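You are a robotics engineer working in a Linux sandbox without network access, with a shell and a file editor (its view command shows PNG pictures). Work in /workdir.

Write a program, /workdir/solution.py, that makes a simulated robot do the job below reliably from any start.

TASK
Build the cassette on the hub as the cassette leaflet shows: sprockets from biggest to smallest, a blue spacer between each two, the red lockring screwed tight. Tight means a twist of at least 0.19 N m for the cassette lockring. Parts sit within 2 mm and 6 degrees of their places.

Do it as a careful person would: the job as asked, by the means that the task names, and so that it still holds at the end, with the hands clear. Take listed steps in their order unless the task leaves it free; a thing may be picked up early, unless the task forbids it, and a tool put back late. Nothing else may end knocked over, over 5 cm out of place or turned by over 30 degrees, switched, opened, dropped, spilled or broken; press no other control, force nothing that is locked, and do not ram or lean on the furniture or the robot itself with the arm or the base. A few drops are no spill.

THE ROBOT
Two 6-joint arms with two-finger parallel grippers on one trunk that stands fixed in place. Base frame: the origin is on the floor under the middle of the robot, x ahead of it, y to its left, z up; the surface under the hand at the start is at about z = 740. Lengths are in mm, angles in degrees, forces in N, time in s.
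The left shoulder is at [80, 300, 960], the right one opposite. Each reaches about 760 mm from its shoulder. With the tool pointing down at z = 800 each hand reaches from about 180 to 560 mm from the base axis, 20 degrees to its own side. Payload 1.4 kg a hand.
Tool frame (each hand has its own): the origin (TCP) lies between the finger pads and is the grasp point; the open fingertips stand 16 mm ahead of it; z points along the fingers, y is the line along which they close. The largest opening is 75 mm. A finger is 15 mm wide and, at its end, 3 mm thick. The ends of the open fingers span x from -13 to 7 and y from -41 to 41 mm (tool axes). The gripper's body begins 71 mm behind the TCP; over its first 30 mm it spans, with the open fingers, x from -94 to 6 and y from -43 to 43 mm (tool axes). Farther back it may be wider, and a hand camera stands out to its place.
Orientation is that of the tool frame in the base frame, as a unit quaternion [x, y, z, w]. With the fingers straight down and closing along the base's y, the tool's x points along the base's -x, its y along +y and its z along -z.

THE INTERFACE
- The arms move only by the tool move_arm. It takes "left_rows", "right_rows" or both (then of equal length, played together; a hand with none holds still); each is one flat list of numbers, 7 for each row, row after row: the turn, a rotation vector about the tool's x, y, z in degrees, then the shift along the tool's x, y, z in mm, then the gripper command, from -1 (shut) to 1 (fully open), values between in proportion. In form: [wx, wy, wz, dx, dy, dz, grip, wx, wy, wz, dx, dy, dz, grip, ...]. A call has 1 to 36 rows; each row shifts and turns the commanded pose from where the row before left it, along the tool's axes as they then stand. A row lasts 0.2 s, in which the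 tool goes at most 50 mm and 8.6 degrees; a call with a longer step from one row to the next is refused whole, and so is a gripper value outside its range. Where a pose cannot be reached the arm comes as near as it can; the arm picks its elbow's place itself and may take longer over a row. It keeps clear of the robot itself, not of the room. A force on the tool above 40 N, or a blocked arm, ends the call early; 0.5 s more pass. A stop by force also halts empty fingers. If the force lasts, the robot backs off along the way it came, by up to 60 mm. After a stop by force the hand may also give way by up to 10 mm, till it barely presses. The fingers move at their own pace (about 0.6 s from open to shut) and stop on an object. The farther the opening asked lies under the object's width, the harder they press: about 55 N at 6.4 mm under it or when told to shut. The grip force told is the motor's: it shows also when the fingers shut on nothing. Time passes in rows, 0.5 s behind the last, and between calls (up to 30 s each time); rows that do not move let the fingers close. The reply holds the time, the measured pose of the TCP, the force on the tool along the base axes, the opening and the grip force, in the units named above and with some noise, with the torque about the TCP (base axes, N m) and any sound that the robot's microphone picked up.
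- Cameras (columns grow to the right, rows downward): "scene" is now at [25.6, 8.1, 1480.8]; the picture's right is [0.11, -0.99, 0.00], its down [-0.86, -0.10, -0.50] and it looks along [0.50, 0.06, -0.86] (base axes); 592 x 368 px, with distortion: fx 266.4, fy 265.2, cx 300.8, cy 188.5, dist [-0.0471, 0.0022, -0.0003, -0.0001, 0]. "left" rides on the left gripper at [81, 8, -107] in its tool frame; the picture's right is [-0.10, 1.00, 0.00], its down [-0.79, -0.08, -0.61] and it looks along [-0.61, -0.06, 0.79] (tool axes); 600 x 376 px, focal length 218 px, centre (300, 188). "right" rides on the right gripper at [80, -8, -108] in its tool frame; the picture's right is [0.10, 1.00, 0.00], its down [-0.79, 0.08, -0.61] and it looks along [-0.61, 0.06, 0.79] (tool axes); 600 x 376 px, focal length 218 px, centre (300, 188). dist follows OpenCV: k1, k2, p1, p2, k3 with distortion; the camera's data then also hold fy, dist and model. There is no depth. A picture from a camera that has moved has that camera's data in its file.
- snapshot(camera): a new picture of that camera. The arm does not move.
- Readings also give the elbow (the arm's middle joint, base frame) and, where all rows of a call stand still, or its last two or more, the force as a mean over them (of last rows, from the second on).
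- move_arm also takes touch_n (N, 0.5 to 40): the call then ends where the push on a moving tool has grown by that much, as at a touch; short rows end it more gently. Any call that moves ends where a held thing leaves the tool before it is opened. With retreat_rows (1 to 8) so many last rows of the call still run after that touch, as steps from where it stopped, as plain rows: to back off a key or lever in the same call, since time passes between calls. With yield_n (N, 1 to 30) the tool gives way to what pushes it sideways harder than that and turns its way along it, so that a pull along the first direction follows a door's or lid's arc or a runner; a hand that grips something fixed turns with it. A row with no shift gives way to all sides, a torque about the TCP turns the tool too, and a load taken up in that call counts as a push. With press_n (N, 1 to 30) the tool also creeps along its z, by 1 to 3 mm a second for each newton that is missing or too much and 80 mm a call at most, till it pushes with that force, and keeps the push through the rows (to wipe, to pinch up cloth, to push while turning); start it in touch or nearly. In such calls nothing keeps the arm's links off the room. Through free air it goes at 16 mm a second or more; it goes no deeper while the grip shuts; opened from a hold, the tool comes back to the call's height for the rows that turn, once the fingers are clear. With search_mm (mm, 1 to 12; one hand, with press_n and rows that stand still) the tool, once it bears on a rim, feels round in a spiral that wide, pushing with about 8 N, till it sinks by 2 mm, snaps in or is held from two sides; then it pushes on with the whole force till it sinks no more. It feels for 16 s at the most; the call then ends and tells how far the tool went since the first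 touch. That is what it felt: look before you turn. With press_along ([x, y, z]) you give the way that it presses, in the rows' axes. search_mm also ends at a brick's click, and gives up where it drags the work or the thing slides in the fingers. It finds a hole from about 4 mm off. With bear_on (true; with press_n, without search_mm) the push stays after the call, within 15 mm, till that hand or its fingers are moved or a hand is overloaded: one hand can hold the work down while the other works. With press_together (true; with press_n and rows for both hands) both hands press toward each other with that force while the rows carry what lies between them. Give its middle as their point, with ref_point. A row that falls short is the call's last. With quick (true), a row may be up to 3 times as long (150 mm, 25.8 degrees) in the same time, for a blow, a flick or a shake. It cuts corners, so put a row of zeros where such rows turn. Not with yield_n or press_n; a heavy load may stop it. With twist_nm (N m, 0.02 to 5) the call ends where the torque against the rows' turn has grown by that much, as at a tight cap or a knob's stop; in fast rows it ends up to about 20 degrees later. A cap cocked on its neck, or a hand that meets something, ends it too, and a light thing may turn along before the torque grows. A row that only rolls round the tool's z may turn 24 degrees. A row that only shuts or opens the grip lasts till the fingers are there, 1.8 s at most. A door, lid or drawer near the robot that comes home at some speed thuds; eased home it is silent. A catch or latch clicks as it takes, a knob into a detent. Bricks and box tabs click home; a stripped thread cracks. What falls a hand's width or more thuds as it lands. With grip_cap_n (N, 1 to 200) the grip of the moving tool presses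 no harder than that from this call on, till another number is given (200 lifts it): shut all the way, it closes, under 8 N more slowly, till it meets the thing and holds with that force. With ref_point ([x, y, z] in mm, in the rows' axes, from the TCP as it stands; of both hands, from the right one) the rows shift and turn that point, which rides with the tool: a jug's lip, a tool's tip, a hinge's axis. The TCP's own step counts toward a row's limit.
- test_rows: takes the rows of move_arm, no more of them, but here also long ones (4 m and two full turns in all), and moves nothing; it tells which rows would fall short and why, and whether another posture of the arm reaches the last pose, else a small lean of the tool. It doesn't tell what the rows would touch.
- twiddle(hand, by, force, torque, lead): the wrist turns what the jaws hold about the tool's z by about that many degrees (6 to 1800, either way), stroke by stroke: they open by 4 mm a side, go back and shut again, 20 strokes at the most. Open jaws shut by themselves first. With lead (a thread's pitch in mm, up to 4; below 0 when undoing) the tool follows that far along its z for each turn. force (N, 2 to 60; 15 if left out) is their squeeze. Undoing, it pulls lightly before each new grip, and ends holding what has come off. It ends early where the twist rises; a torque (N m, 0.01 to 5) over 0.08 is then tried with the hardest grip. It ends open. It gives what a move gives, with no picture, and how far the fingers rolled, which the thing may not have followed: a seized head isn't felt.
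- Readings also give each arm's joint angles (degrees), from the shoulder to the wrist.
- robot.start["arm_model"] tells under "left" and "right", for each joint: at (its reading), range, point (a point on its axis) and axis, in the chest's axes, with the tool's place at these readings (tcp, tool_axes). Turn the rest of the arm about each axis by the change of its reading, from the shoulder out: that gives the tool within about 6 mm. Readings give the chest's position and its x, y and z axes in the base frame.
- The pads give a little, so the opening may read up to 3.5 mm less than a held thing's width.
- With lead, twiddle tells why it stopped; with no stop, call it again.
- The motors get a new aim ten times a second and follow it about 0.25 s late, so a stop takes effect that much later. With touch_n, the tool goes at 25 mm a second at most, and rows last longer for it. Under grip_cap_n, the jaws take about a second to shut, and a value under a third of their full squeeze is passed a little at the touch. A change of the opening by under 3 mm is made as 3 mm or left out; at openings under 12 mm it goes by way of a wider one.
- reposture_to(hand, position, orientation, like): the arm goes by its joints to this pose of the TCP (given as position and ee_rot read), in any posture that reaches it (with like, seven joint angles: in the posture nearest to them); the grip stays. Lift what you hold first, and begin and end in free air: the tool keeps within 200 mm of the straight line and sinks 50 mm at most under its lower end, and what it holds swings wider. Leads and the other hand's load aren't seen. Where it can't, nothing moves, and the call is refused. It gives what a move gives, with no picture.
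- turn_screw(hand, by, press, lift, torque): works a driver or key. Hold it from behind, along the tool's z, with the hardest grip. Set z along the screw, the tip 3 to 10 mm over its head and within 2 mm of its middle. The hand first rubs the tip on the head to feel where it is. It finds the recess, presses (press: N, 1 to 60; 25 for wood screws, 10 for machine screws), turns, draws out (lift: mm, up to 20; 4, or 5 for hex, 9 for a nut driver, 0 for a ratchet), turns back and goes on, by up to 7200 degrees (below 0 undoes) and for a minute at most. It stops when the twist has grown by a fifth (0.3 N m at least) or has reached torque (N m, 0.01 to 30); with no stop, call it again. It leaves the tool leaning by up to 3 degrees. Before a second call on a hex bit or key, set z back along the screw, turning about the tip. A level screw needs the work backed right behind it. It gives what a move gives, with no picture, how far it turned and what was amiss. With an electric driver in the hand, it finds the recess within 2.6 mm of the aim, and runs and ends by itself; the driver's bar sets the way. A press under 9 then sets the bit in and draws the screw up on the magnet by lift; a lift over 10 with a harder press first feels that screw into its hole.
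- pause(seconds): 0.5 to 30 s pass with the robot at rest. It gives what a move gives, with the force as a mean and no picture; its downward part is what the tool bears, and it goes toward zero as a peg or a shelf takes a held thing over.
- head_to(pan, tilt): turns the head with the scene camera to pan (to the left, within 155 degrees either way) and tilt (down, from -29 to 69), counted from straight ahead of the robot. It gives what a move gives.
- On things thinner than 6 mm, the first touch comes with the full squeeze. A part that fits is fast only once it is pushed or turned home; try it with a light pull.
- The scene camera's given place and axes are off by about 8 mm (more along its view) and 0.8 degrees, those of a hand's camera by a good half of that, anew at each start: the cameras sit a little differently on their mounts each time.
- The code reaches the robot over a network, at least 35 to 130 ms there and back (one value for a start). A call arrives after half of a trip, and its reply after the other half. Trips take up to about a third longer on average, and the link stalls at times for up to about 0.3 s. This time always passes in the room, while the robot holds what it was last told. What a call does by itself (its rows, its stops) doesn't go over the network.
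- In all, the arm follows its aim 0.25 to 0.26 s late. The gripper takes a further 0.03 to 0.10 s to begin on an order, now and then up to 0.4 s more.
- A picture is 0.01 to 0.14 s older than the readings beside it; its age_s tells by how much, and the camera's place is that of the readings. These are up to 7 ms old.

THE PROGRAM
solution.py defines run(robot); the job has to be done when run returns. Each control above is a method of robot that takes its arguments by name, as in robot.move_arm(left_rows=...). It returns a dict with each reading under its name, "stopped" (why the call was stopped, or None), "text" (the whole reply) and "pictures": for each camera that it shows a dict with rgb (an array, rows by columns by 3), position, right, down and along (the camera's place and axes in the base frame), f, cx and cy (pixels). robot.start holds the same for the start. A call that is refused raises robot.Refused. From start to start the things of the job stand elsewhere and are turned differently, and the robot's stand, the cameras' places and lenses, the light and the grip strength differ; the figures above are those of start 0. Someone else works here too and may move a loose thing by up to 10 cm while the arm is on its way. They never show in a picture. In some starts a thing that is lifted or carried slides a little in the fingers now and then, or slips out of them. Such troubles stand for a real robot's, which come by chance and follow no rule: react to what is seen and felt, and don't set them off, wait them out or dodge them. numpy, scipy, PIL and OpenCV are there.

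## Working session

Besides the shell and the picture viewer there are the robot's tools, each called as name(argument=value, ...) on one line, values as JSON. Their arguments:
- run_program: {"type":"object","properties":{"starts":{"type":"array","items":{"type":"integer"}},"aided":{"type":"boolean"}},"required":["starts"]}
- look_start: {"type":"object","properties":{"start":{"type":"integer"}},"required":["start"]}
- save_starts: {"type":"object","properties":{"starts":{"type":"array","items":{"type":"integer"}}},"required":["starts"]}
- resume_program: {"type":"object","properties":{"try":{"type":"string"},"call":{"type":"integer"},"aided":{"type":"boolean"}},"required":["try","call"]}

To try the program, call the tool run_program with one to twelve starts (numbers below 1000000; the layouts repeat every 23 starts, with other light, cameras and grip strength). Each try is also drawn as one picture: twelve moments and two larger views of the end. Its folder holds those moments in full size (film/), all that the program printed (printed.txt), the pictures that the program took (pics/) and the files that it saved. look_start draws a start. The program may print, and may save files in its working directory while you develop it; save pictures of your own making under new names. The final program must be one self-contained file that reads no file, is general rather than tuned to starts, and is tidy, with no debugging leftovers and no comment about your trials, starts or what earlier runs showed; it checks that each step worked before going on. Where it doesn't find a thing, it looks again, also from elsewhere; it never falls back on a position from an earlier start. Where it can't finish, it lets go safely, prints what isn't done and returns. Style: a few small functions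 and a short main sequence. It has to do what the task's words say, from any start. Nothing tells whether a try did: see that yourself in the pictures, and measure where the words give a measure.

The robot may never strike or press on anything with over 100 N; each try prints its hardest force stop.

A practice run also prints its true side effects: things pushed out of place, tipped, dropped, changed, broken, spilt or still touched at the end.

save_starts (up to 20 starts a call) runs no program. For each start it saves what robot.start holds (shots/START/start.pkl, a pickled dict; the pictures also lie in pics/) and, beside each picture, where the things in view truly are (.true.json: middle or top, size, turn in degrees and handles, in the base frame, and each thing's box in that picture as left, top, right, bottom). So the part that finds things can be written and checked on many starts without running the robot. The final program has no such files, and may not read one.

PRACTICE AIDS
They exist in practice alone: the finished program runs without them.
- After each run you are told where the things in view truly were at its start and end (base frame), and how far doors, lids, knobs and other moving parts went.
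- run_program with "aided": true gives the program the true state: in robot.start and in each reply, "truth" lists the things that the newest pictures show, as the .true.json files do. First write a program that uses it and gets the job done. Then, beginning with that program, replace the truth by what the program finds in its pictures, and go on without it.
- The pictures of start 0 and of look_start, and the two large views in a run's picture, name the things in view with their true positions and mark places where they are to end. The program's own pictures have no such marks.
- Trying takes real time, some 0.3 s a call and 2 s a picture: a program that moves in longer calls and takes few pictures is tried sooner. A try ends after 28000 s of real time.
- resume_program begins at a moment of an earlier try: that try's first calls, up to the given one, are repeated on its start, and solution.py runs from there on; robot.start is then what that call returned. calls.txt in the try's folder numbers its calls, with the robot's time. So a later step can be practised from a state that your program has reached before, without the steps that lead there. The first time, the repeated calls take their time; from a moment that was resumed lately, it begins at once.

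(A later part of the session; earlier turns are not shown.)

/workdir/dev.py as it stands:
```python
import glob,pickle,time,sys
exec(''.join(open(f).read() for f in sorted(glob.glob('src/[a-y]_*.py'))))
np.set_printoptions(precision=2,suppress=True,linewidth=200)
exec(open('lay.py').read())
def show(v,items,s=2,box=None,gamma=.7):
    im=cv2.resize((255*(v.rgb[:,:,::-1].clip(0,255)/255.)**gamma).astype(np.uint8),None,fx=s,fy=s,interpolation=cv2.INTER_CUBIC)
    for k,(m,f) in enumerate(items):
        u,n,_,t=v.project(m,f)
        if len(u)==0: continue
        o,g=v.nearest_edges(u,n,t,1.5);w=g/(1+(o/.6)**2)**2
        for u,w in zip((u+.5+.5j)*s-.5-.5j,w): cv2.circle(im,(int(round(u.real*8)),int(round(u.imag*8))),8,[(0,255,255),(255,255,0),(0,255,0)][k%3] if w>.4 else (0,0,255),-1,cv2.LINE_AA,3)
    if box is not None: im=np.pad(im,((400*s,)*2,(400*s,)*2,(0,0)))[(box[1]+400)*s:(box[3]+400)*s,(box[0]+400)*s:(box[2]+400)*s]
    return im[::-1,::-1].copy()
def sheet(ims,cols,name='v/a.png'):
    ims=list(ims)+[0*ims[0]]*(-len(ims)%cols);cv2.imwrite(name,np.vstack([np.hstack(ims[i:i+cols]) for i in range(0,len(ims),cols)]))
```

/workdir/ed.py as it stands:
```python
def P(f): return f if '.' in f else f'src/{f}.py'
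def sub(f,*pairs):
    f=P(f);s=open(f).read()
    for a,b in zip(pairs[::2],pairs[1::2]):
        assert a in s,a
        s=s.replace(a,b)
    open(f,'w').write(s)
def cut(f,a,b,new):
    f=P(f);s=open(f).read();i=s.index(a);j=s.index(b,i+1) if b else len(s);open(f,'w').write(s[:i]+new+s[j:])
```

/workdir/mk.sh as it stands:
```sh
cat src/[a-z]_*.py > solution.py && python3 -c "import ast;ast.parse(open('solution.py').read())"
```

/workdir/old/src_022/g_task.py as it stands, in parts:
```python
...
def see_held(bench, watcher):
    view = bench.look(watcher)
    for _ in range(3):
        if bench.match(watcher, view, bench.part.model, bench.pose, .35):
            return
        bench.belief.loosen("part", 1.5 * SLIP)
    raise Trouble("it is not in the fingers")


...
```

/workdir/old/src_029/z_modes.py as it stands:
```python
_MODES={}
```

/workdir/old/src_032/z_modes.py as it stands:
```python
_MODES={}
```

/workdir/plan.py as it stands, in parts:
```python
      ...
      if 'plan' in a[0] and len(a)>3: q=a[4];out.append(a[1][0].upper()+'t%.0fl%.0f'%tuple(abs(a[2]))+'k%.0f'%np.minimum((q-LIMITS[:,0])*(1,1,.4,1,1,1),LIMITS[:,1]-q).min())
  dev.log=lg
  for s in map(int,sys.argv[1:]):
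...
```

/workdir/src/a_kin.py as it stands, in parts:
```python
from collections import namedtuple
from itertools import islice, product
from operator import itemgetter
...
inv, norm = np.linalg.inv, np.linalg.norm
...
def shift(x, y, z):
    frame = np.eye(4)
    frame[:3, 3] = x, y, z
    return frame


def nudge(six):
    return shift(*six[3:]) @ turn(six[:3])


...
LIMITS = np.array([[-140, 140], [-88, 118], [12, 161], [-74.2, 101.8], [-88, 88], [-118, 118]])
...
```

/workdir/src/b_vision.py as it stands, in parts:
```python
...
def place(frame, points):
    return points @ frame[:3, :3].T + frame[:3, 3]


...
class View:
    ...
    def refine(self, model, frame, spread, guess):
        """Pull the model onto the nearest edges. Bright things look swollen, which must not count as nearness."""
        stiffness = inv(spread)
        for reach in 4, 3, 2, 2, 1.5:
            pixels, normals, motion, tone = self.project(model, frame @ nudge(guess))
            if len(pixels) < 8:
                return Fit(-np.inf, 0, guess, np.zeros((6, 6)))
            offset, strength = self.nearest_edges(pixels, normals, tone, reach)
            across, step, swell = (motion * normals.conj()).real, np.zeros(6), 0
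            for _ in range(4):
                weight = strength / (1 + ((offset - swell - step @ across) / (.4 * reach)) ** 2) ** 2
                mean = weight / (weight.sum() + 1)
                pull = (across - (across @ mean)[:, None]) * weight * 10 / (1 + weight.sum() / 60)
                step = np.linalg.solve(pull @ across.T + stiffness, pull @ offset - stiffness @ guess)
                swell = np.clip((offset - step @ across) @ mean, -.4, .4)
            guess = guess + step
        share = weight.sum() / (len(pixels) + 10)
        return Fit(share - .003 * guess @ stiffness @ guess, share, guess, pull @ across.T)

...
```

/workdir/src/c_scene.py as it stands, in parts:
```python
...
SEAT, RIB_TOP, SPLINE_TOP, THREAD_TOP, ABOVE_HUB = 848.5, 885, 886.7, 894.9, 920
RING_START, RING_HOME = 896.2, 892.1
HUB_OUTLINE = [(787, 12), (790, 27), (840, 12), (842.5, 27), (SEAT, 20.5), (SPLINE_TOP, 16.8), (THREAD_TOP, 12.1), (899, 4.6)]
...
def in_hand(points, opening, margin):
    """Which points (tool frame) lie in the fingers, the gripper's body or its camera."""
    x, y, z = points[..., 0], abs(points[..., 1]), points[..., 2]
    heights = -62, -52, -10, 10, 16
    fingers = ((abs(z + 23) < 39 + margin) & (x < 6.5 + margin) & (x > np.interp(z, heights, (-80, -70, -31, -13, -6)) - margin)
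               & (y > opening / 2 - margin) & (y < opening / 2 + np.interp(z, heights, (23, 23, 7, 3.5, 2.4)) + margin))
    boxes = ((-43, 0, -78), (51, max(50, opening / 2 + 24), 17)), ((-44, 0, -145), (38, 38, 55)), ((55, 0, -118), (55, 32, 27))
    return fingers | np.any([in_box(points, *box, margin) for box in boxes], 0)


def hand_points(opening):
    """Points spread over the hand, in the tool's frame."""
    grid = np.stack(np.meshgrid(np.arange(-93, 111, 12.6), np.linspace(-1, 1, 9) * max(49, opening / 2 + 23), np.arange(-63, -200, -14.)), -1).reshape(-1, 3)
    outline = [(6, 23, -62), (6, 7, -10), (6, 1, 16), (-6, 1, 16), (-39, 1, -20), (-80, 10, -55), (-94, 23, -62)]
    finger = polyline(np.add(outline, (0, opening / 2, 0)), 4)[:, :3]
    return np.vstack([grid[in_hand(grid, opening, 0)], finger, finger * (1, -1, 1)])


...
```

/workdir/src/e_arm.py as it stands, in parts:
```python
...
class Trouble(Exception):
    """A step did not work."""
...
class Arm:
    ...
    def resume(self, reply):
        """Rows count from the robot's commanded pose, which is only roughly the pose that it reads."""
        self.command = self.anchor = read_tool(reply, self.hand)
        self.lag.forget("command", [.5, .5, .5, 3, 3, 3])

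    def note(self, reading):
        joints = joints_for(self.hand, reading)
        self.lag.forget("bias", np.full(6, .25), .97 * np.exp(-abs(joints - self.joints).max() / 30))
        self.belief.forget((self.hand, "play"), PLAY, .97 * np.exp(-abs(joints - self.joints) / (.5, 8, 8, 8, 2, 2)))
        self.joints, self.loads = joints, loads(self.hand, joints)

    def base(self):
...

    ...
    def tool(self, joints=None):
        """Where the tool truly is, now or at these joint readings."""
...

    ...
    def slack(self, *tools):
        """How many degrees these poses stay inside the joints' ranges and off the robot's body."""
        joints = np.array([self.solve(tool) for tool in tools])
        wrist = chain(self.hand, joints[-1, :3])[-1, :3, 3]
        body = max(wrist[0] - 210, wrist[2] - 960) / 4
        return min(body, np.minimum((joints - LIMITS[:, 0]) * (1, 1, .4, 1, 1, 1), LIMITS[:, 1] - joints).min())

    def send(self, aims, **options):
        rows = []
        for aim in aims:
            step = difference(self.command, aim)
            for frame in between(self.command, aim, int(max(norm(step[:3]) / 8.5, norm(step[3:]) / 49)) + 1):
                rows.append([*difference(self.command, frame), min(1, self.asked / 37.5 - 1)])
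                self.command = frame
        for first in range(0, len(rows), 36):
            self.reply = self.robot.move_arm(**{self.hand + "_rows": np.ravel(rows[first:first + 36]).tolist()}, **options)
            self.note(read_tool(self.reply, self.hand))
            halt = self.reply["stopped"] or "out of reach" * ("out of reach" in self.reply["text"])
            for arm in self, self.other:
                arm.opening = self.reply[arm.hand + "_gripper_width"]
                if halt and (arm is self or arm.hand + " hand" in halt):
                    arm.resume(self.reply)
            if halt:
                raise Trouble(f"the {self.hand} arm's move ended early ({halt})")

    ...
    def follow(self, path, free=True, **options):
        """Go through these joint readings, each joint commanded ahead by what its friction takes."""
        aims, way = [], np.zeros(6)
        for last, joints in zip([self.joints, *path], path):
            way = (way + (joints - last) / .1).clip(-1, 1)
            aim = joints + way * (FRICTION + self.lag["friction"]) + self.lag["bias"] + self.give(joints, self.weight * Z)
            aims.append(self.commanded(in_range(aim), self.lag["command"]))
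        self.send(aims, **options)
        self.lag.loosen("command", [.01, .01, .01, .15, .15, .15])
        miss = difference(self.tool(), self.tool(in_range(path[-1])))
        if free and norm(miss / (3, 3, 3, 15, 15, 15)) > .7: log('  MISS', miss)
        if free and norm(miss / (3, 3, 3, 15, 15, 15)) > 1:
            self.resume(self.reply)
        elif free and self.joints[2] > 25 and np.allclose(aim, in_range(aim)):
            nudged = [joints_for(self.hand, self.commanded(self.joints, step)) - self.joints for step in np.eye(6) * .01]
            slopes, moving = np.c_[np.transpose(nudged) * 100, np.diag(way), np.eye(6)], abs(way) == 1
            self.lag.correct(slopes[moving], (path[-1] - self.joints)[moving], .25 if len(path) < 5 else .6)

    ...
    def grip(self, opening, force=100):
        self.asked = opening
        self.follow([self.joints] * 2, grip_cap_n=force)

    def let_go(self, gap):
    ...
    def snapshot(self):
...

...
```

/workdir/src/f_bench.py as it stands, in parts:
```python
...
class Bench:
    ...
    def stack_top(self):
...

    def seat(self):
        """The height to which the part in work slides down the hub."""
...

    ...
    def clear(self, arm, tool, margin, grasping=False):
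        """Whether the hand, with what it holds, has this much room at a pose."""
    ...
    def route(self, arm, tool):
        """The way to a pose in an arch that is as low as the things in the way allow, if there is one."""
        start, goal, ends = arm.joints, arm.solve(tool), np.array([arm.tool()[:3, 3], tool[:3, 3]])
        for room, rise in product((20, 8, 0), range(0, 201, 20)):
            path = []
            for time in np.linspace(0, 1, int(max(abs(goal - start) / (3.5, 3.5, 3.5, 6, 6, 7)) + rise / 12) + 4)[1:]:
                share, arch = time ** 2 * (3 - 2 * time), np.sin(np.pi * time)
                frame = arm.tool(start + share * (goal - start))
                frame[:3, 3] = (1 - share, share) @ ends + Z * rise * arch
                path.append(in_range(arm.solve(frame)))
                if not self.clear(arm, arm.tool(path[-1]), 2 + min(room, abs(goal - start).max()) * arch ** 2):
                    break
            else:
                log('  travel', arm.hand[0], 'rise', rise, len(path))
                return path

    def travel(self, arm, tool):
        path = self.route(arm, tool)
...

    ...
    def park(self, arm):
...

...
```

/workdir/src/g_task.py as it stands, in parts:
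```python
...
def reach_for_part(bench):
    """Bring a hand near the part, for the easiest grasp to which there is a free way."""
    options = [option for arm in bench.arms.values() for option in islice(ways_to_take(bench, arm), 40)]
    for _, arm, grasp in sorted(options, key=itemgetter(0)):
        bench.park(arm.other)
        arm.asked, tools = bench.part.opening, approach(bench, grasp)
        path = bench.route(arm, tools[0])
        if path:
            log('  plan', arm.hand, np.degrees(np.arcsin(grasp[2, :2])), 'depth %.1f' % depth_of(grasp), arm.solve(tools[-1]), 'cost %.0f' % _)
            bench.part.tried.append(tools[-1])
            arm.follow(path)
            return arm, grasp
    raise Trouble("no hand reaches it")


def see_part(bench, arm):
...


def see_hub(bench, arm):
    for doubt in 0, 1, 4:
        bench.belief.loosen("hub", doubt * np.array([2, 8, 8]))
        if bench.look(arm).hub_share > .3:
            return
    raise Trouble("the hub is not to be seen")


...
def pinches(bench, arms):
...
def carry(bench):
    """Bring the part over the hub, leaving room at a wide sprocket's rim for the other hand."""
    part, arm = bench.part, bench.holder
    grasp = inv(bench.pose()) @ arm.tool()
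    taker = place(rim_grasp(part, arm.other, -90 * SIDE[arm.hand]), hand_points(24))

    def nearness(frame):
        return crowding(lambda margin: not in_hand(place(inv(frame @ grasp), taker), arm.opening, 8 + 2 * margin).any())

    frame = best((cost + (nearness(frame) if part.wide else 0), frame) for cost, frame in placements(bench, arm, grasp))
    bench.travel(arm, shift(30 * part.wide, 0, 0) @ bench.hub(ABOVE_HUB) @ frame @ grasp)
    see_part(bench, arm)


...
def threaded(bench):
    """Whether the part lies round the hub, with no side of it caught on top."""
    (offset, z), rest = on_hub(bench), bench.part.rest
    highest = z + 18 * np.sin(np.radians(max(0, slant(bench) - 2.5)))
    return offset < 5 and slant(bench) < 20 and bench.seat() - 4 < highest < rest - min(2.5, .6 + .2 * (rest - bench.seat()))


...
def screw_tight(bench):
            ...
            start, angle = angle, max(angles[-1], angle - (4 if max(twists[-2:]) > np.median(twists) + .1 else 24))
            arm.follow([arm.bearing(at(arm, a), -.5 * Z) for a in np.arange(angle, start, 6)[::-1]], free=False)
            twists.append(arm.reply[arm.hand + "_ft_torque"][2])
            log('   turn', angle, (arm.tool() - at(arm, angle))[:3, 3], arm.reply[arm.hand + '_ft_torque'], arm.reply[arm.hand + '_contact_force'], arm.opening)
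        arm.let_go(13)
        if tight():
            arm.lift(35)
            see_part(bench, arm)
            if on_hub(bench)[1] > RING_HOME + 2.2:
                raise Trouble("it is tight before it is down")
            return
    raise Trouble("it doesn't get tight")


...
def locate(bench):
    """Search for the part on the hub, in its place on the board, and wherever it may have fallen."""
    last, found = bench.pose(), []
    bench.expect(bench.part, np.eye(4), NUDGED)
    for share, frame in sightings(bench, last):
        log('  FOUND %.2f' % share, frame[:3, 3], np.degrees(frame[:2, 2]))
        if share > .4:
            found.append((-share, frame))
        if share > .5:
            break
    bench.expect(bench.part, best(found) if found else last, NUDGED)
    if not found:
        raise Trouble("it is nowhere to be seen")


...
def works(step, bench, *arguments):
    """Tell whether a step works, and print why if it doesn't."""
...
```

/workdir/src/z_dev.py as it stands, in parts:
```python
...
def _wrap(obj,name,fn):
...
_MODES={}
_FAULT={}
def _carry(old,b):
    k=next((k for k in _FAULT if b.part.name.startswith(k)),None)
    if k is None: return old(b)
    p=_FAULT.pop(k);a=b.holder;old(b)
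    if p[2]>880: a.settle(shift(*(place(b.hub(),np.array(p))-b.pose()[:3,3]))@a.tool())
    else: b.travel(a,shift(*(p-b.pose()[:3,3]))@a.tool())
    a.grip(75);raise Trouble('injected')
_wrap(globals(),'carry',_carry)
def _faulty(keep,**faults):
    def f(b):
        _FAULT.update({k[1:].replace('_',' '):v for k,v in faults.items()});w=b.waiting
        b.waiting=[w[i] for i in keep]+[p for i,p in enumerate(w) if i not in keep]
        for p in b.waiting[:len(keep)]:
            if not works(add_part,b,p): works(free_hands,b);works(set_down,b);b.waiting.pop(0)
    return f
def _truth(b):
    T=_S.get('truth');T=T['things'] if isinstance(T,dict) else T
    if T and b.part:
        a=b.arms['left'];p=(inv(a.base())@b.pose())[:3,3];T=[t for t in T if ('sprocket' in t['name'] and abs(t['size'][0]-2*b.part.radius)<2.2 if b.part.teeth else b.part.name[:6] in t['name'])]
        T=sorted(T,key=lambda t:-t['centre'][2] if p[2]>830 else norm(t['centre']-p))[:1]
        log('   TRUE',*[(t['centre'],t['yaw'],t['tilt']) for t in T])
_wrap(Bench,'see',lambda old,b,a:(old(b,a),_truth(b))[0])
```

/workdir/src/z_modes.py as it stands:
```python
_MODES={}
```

```bash
cd /workdir && cat > x.py <<'E'
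from ed import *
sub('a_kin','from itertools','from contextlib import suppress\nfrom itertools')
sub('b_vision','''            if len(pixels) < 8:
                return''','''            eye = inv(frame @ nudge(guess))[:3, 3]
            if len(pixels) < 8 or abs(eye[2]) < .16 * norm(eye):
                return''','''Bright things look swollen, which must not count as nearness."""''','''Bright things look swollen, which must not count as nearness.

        A thing seen edge on would fit any line, so that is no fit."""''')
sub('c_scene','((-43, 0, -78), (51,','((-44, 0, -78), (53,','np.arange(-93, 111, 12.6)','np.arange(-96, 111, 12.8)','(-94, 23, -62)','(-96, 23, -62)',
 '896.2, 892.1','896.2, 893.1')
sub('e_arm','''    def note(self''','''    def relax(self, reply):
        """Command the hand to be where it is, so that it stops pushing."""
        position, orientation, like = (reply[f"{self.hand}_{name}"] for name in ("position", "ee_rot", "joint angles"))
        self.resume(reply)
        with suppress(self.robot.Refused):
            reply = self.robot.reposture_to(hand=self.hand, position=position, orientation=orientation, like=like)
        self.opening = reply[self.hand + "_gripper_width"]

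    def note(self''','arm.resume(self.reply)','arm.relax(self.reply)','''            self.resume(self.reply)
        elif free''','''            self.relax(self.reply)
            if norm(miss[3:]) > 30:
                raise Trouble(f"the {self.hand} hand is held up")
        elif free''',
'''        return min(body, np''','''        joints = np.vstack([joints, joints + self.belief[self.hand, "joints"][:6]])
        return min(body, np''',
'''        self.follow([self.joints] * 2, grip_cap_n=force)
''','''        for _ in range(3):
            self.follow([self.joints] * 2, grip_cap_n=force)
            if opening or self.reply[self.hand + "_gripper_force"] > 10:
                break
''')
sub('f_bench','''                return path

''','''                return self.eased(arm, path)

    def eased(self, arm, path):
        """The same way, gone more slowly where it leads close by something."""
        counts = [1 if self.clear(arm, arm.tool(joints), 20) else 3 for joints in path]
        return [step for last, joints, count in zip([arm.joints, *path], path, counts) for step in np.linspace(last, joints, count + 1)[1:]]

''')
sub('g_task','hub_share > .3','hub_share > .25','bench.seat() - 4 < highest','bench.stack_top() - 3 < highest','RING_HOME + 2.2','RING_HOME + 1.8',
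'shift(30 * part.wide, 0, 0) @ bench.hub(ABOVE_HUB)','shift(OFF * part.wide, 0, 0) @ bench.hub(ABOVE_HUB)','''    bench.travel(arm, shift(OFF''','''    bench.park(arm.other)
    bench.travel(arm, shift(OFF''')
sub('plan.py',"  dev.log=lg","      elif 'plan' in a[0]: q=a[2];out.append('p%.0f'%np.minimum((q-LIMITS[:,0])*(1,1,.4,1,1,1),LIMITS[:,1]-q).min())\n  dev.log=lg;dev.OFF=float(os.environ.get('OFF',0));Arm.grip=lambda s,o,f=0:(setattr(s,'asked',o),s.follow([s.joints]))")
E
python3 x.py; (OFF=0 python3 plan.py $(seq 0 16) > v/p0.txt 2>&1 &  OFF=30 python3 plan.py $(seq 0 16) > v/p30.txt 2>&1; wait); cat v/p0.txt; head -4 v/p30.txt
```

```text
Still running in the background as job /tmp/bash_jobs.1000/9cd78dfcb198 (pid 10458).
```

```bash
cat /tmp/bash_jobs.1000/9cd78dfcb198/std*
```

```text
0 | 28 Lt32l3k9 l80 p14 | 25 Lt35l3k3 p15 | 23 Rt32l3k11 p8 | 21 Rt38l6k10 r80 p9 | 19 Lt38l6k10 p14 | 17 Rt38l3k11 r80 p10 37
1 | 28 Lt32l3k9 l80 p12 | 25 Lt38l3k7 p13 | 23 Rt35l3k9 p11 | 21 Rt38l6k9 r80 p12 | 19 Lt38l6k12 p13 | 17 Rt38l3k11 r80 p11 37
2 | 28 Lt26l3k17 l80 p6 | 25 Lt26l3k11 p7 | 23 Rt35l3k7 p19 | 21 Rt37l9k6 r80 p19 | 19 Lt38l3k14 p9 | 17 Rt38l6k10 r80 p19 35
3 | 28 Lt38l3k13 l80 p17 | 25 Lt26l3k14 p18 | 23 Rt35l3k8 p10 | 21 Rt38l6k8 r80 p11 | 19 Lt35l6k14 p19 | 17 Rt35l9k14 p11 37
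4 | 28 Lt35l3k12 l80 p9 | 25 Lt38l3k11 p9 | 23 Rt38l3k7 p12 | 21 Rt37l9k7 r80 p12 | 19 Lt38l6k13 p11 | 17 Rt38l6k8 r80 p13 37
5 | 28 Lt32l3k11 l80 p15 | 25 Lt32l3k13 p15 | 23 Rt35l3k5 p12 | 21 Rt38l6k8 r80 p12 | 19 Lt38l6k14 p17 | 17 Rt37l9k12 p12 36
6 | 28 Lt32l3k12 l80 p5 | 25 Lt38l3k12 p6 | 23 Rt38l3k5 p14 | 21 Rt37l12k11 r80 p14 | 19 Lt38l6k13 p5 | 17 Rt38l6k7 r80 p16 36
7 | 28 Lt32l0k13 l80 p11 | 25 Lt35l3k9 p11 | 23 Rt26l3k16 p22 | 21 Rt38l6k12 r80 p20 | 19 Lt35l3k16 p13 | 17 Rt38l6k17 r80 p20 37
8 | 28 Lt32l3k9 l80 p14 | 25 Lt35l3k3 p13 | 23 Rt32l3k11 p9 | 21 Rt38l6k6 r80 p9 | 19 Lt38l6k11 p15 | 17 Rt38l6k10 r80 p11 37
9 | 28 Lt32l3k12 l80 p18 | 25 Lt35l3k12 p19 | 23 Rt32l3k12 p11 | 21 Rt38l3k8 r80 p11 | 19 Lt38l6k13 p19 | 17 Rt26l9k15 p11 37
10 | 28 Lt32l3k12 l80 p11 | 25 Lt38l3k12 p11 | 23 Rt35l3k9 p13 | 21 Rt37l9k9 r80 p13 | 19 Lt38l6k13 p11 | 17 Rt38l6k8 r80 p14 37
11 | 28 Lt32l3k10 l80 p20 | 25 Lt35l0k12 p20 | 23 Rt38l3k11 p11 | 21 Rt38l3k8 r80 p11 | 19 Lt35l6k12 p19 | 17 Rt26l9k14 p11 38
12 | 28 Lt32l3k11 l80 p14 | 25 Lt26l3k10 p15 | 23 Rt38l3k9 p13 | 21 Rt38l6k9 r80 p13 | 19 Lt38l6k15 p17 | 17 Rt35l3k11 r80 p15 36
13 | 28 Lt32l3k4 l80 p16 | 25 Lt38l6k11 p16 | 23 Rt38l3k9 !!no hand reaches there | 21 Rt38l6k6 r80 !!no hand reaches there | 19 Lt38l6k6 p17 | 17 Rt35l3k11 r80 p5 34
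14 | 28 Lt32l3k11 l80 p11 | 25 Lt32l3k13 p11 | 23 Rt35l3k5 p12 | 21 Rt37l9k8 r80 p12 | 19 Lt38l6k13 p13 | 17 Rt35l3k8 r80 p12 35
15 | 28 Lt38l3k11 l80 p17 | 25 Lt35l3k12 p16 | 23 Rt35l3k11 p10 | 21 Rt38l6k10 r80 p11 | 19 Lt38l6k11 p19 | 17 Rt35l3k12 r80 p10 36
16 | 28 Lt35l3k9 l80 p21 | 25 Lt35l0k12 p20 | 23 Rt32l3k10 p7 | 21 Rt38l3k10 r80 p8 | 19 Lt38l6k11 p20 | 17 Rt26l9k15 p8 36
0 | 28 Lt32l3k9 l80 p17 | 25 Lt35l3k3 p18 | 23 Rt32l3k11 p13 | 21 Rt38l6k10 p14 | 19 Lt38l6k10 p18 | 17 Rt38l3k11 r80 p13 38
1 | 28 Lt32l3k9 l80 p15 | 25 Lt38l3k7 p16 | 23 Rt35l3k9 p14 | 21 Rt38l6k9 p15 | 19 Lt38l6k12 p18 | 17 Rt38l3k11 r80 p16 38
2 | 28 Lt26l3k17 l80 p11 | 25 Lt26l3k11 p12 | 23 Rt35l3k7 p20 | 21 Rt37l9k6 p21 | 19 Lt38l3k14 p14 | 17 Rt38l6k10 r80 p22 36
3 | 28 Lt38l3k13 l80 p16 | 25 Lt26l3k14 p20 | 23 Rt35l3k8 p15 | 21 Rt38l6k8 p16 | 19 Lt35l6k14 p21 | 17 Rt35l9k14 p16 37
```

```bash
cd /workdir && cat > x.py <<'E'
from ed import *
sub('g_task','''    bench.travel(arm, shift(OFF * part.wide, 0, 0) @ bench.hub(ABOVE_HUB) @ frame @ grasp)
    see_part(bench, arm)
''','''    for ahead in range(0, 40, 12):
        bench.travel(arm, shift(ahead, 0, 0) @ bench.hub(ABOVE_HUB) @ frame @ grasp)
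        see_part(bench, arm)
        if not part.wide or any(cost < IMPOSSIBLE for cost, _ in pinches(bench, [arm.other])):
            break
''','''Bring the part over the hub, leaving room at a wide sprocket's rim for the other hand.''','''Bring the part over the hub, so that the other hand can reach a wide sprocket's rim.''',
'''        if share > .4:
            found.append((-share, frame))
        if share > .5:
''','''        if share > .4:
            found.append((-share, frame))
        if share > .5 or sum(norm((frame - other)[:3, 3]) < 4 for _, other in found) > 1:
''')
cut('z_dev','_FAULT={}','def _truth','''_FAULT={}
def _drop(a):
    a.asked=min(75,a.opening+9);a.send([a.command]*2);a.asked=0;a.send([a.command]*4);a.relax(a.reply);log('  INJECT',a.tool()[:3,3]);raise Trouble('injected')
def _travel(old,b,a,tool):
    if 'at' not in _FAULT or b.holder is not a: return old(b,a,tool)
    path=b.route(a,tool);a.follow(path[:max(1,int(len(path)*_FAULT.pop('at')))]);_drop(a)
_wrap(Bench,'travel',_travel)
def _faulty(count,tries=3):
    def f(b):
        R=np.random.default_rng(int(abs(b.robot.start['pictures']['left']['position'][0])*1000+b.robot.start['pictures']['left']['rgb'].sum()));w=b.waiting
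        keep=sorted(R.choice(18,count,replace=False,p=np.array([3,.7]*6+[1.5,.7,1.5,.7,1.5,2])/30.1))
        b.waiting=[w[i] for i in keep if i<17]+[p for i,p in enumerate(w) if i not in keep or i==17]
        globals()['screw_tight']=lambda b:None
        for p in [w[i] for i in keep]:
            _FAULT['at']=R.uniform(.05,1.25)
            if p is w[-1]: b.waiting=[p]+b.waiting[:-1];b.seat=lambda:RING_START;globals().update(_save=lambda b:0,press_home=lambda b:0)
            if not works(add_part,b,p): works(free_hands,b);works(set_down,b);b.waiting.pop(0)
    return f
def _loc(old,b):
    if _FAULT.get('lost') is b.part: raise Trouble('skip')
    try: return old(b)
    except Trouble as e:
        if 'nowhere' in str(e) and _MODES: _FAULT['lost']=b.part
        raise
_wrap(globals(),'locate',_loc)
def _reg(old,b,r):
    if _FAULT.get('lost') is b.part: raise Trouble('skip')
    return old(b,r)
_wrap(globals(),'regroup',_reg)
def _surv(old,b,afresh):
    old(b,afresh)
    if not afresh and _S.get('truth'):
        b.robot.snapshot(camera='scene');a=b.arms['left'];T=_S['truth'];T=T['things'] if isinstance(T,dict) else T
        log('   LIES',*[(place(a.base(),np.array(t['centre'])).round(),t['yaw'],t['tilt']) for t in T if ('sprocket' in t['name'] and abs(t['size'][0]-2*b.part.radius)<2.2 if b.part.teeth else b.part.name[:6] in t['name'] and min(norm(place(a.base(),np.array(t['centre']))[:2]-ALL_PEGS,axis=1))>9)])
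_wrap(globals(),'survey',_surv)
''')
open('src/z_modes.py','w').write("_MODES={'all':_faulty(4)}\n")
E
python3 x.py; sh mk.sh; cat sm.py
```

```text
# sm.py RUN : one line per start
import sys,glob,re
for d in sorted(glob.glob(f'runs/{sys.argv[1]}_start*'),key=lambda d:int(d.split('start')[1])):
    o=[];tr=[]
    for l in open(d+'/log.txt'):
        c=l[1:l.index('|')]
        if '== add_part' in l: n=l.split('add_part ')[1].strip();o.append(n[:2] if 'tooth' in n else n[0]+n[-1])
        elif 'attempts' in l and l.split()[-1]!='1': o[-1]+='x'+l.split()[-1]
        elif 'TROUBLE' in l or 'EXC' in l: o+=o==[] and [''] or [];o[-1]+='!';tr.append('    '+re.sub(r"[(),']|Trouble|-tooth sprocket|TROUBLE ",'',l.strip())[:190])
        elif 'FOUND' in l: tr.append('    '+l.strip()[:150])
        elif 'DONE' in l: o.append('DONE')
        elif 'END' in l: o.append(l.strip())
    print(d.split('start')[1]+':',' '.join(o));[print(t) for t in tr]
```

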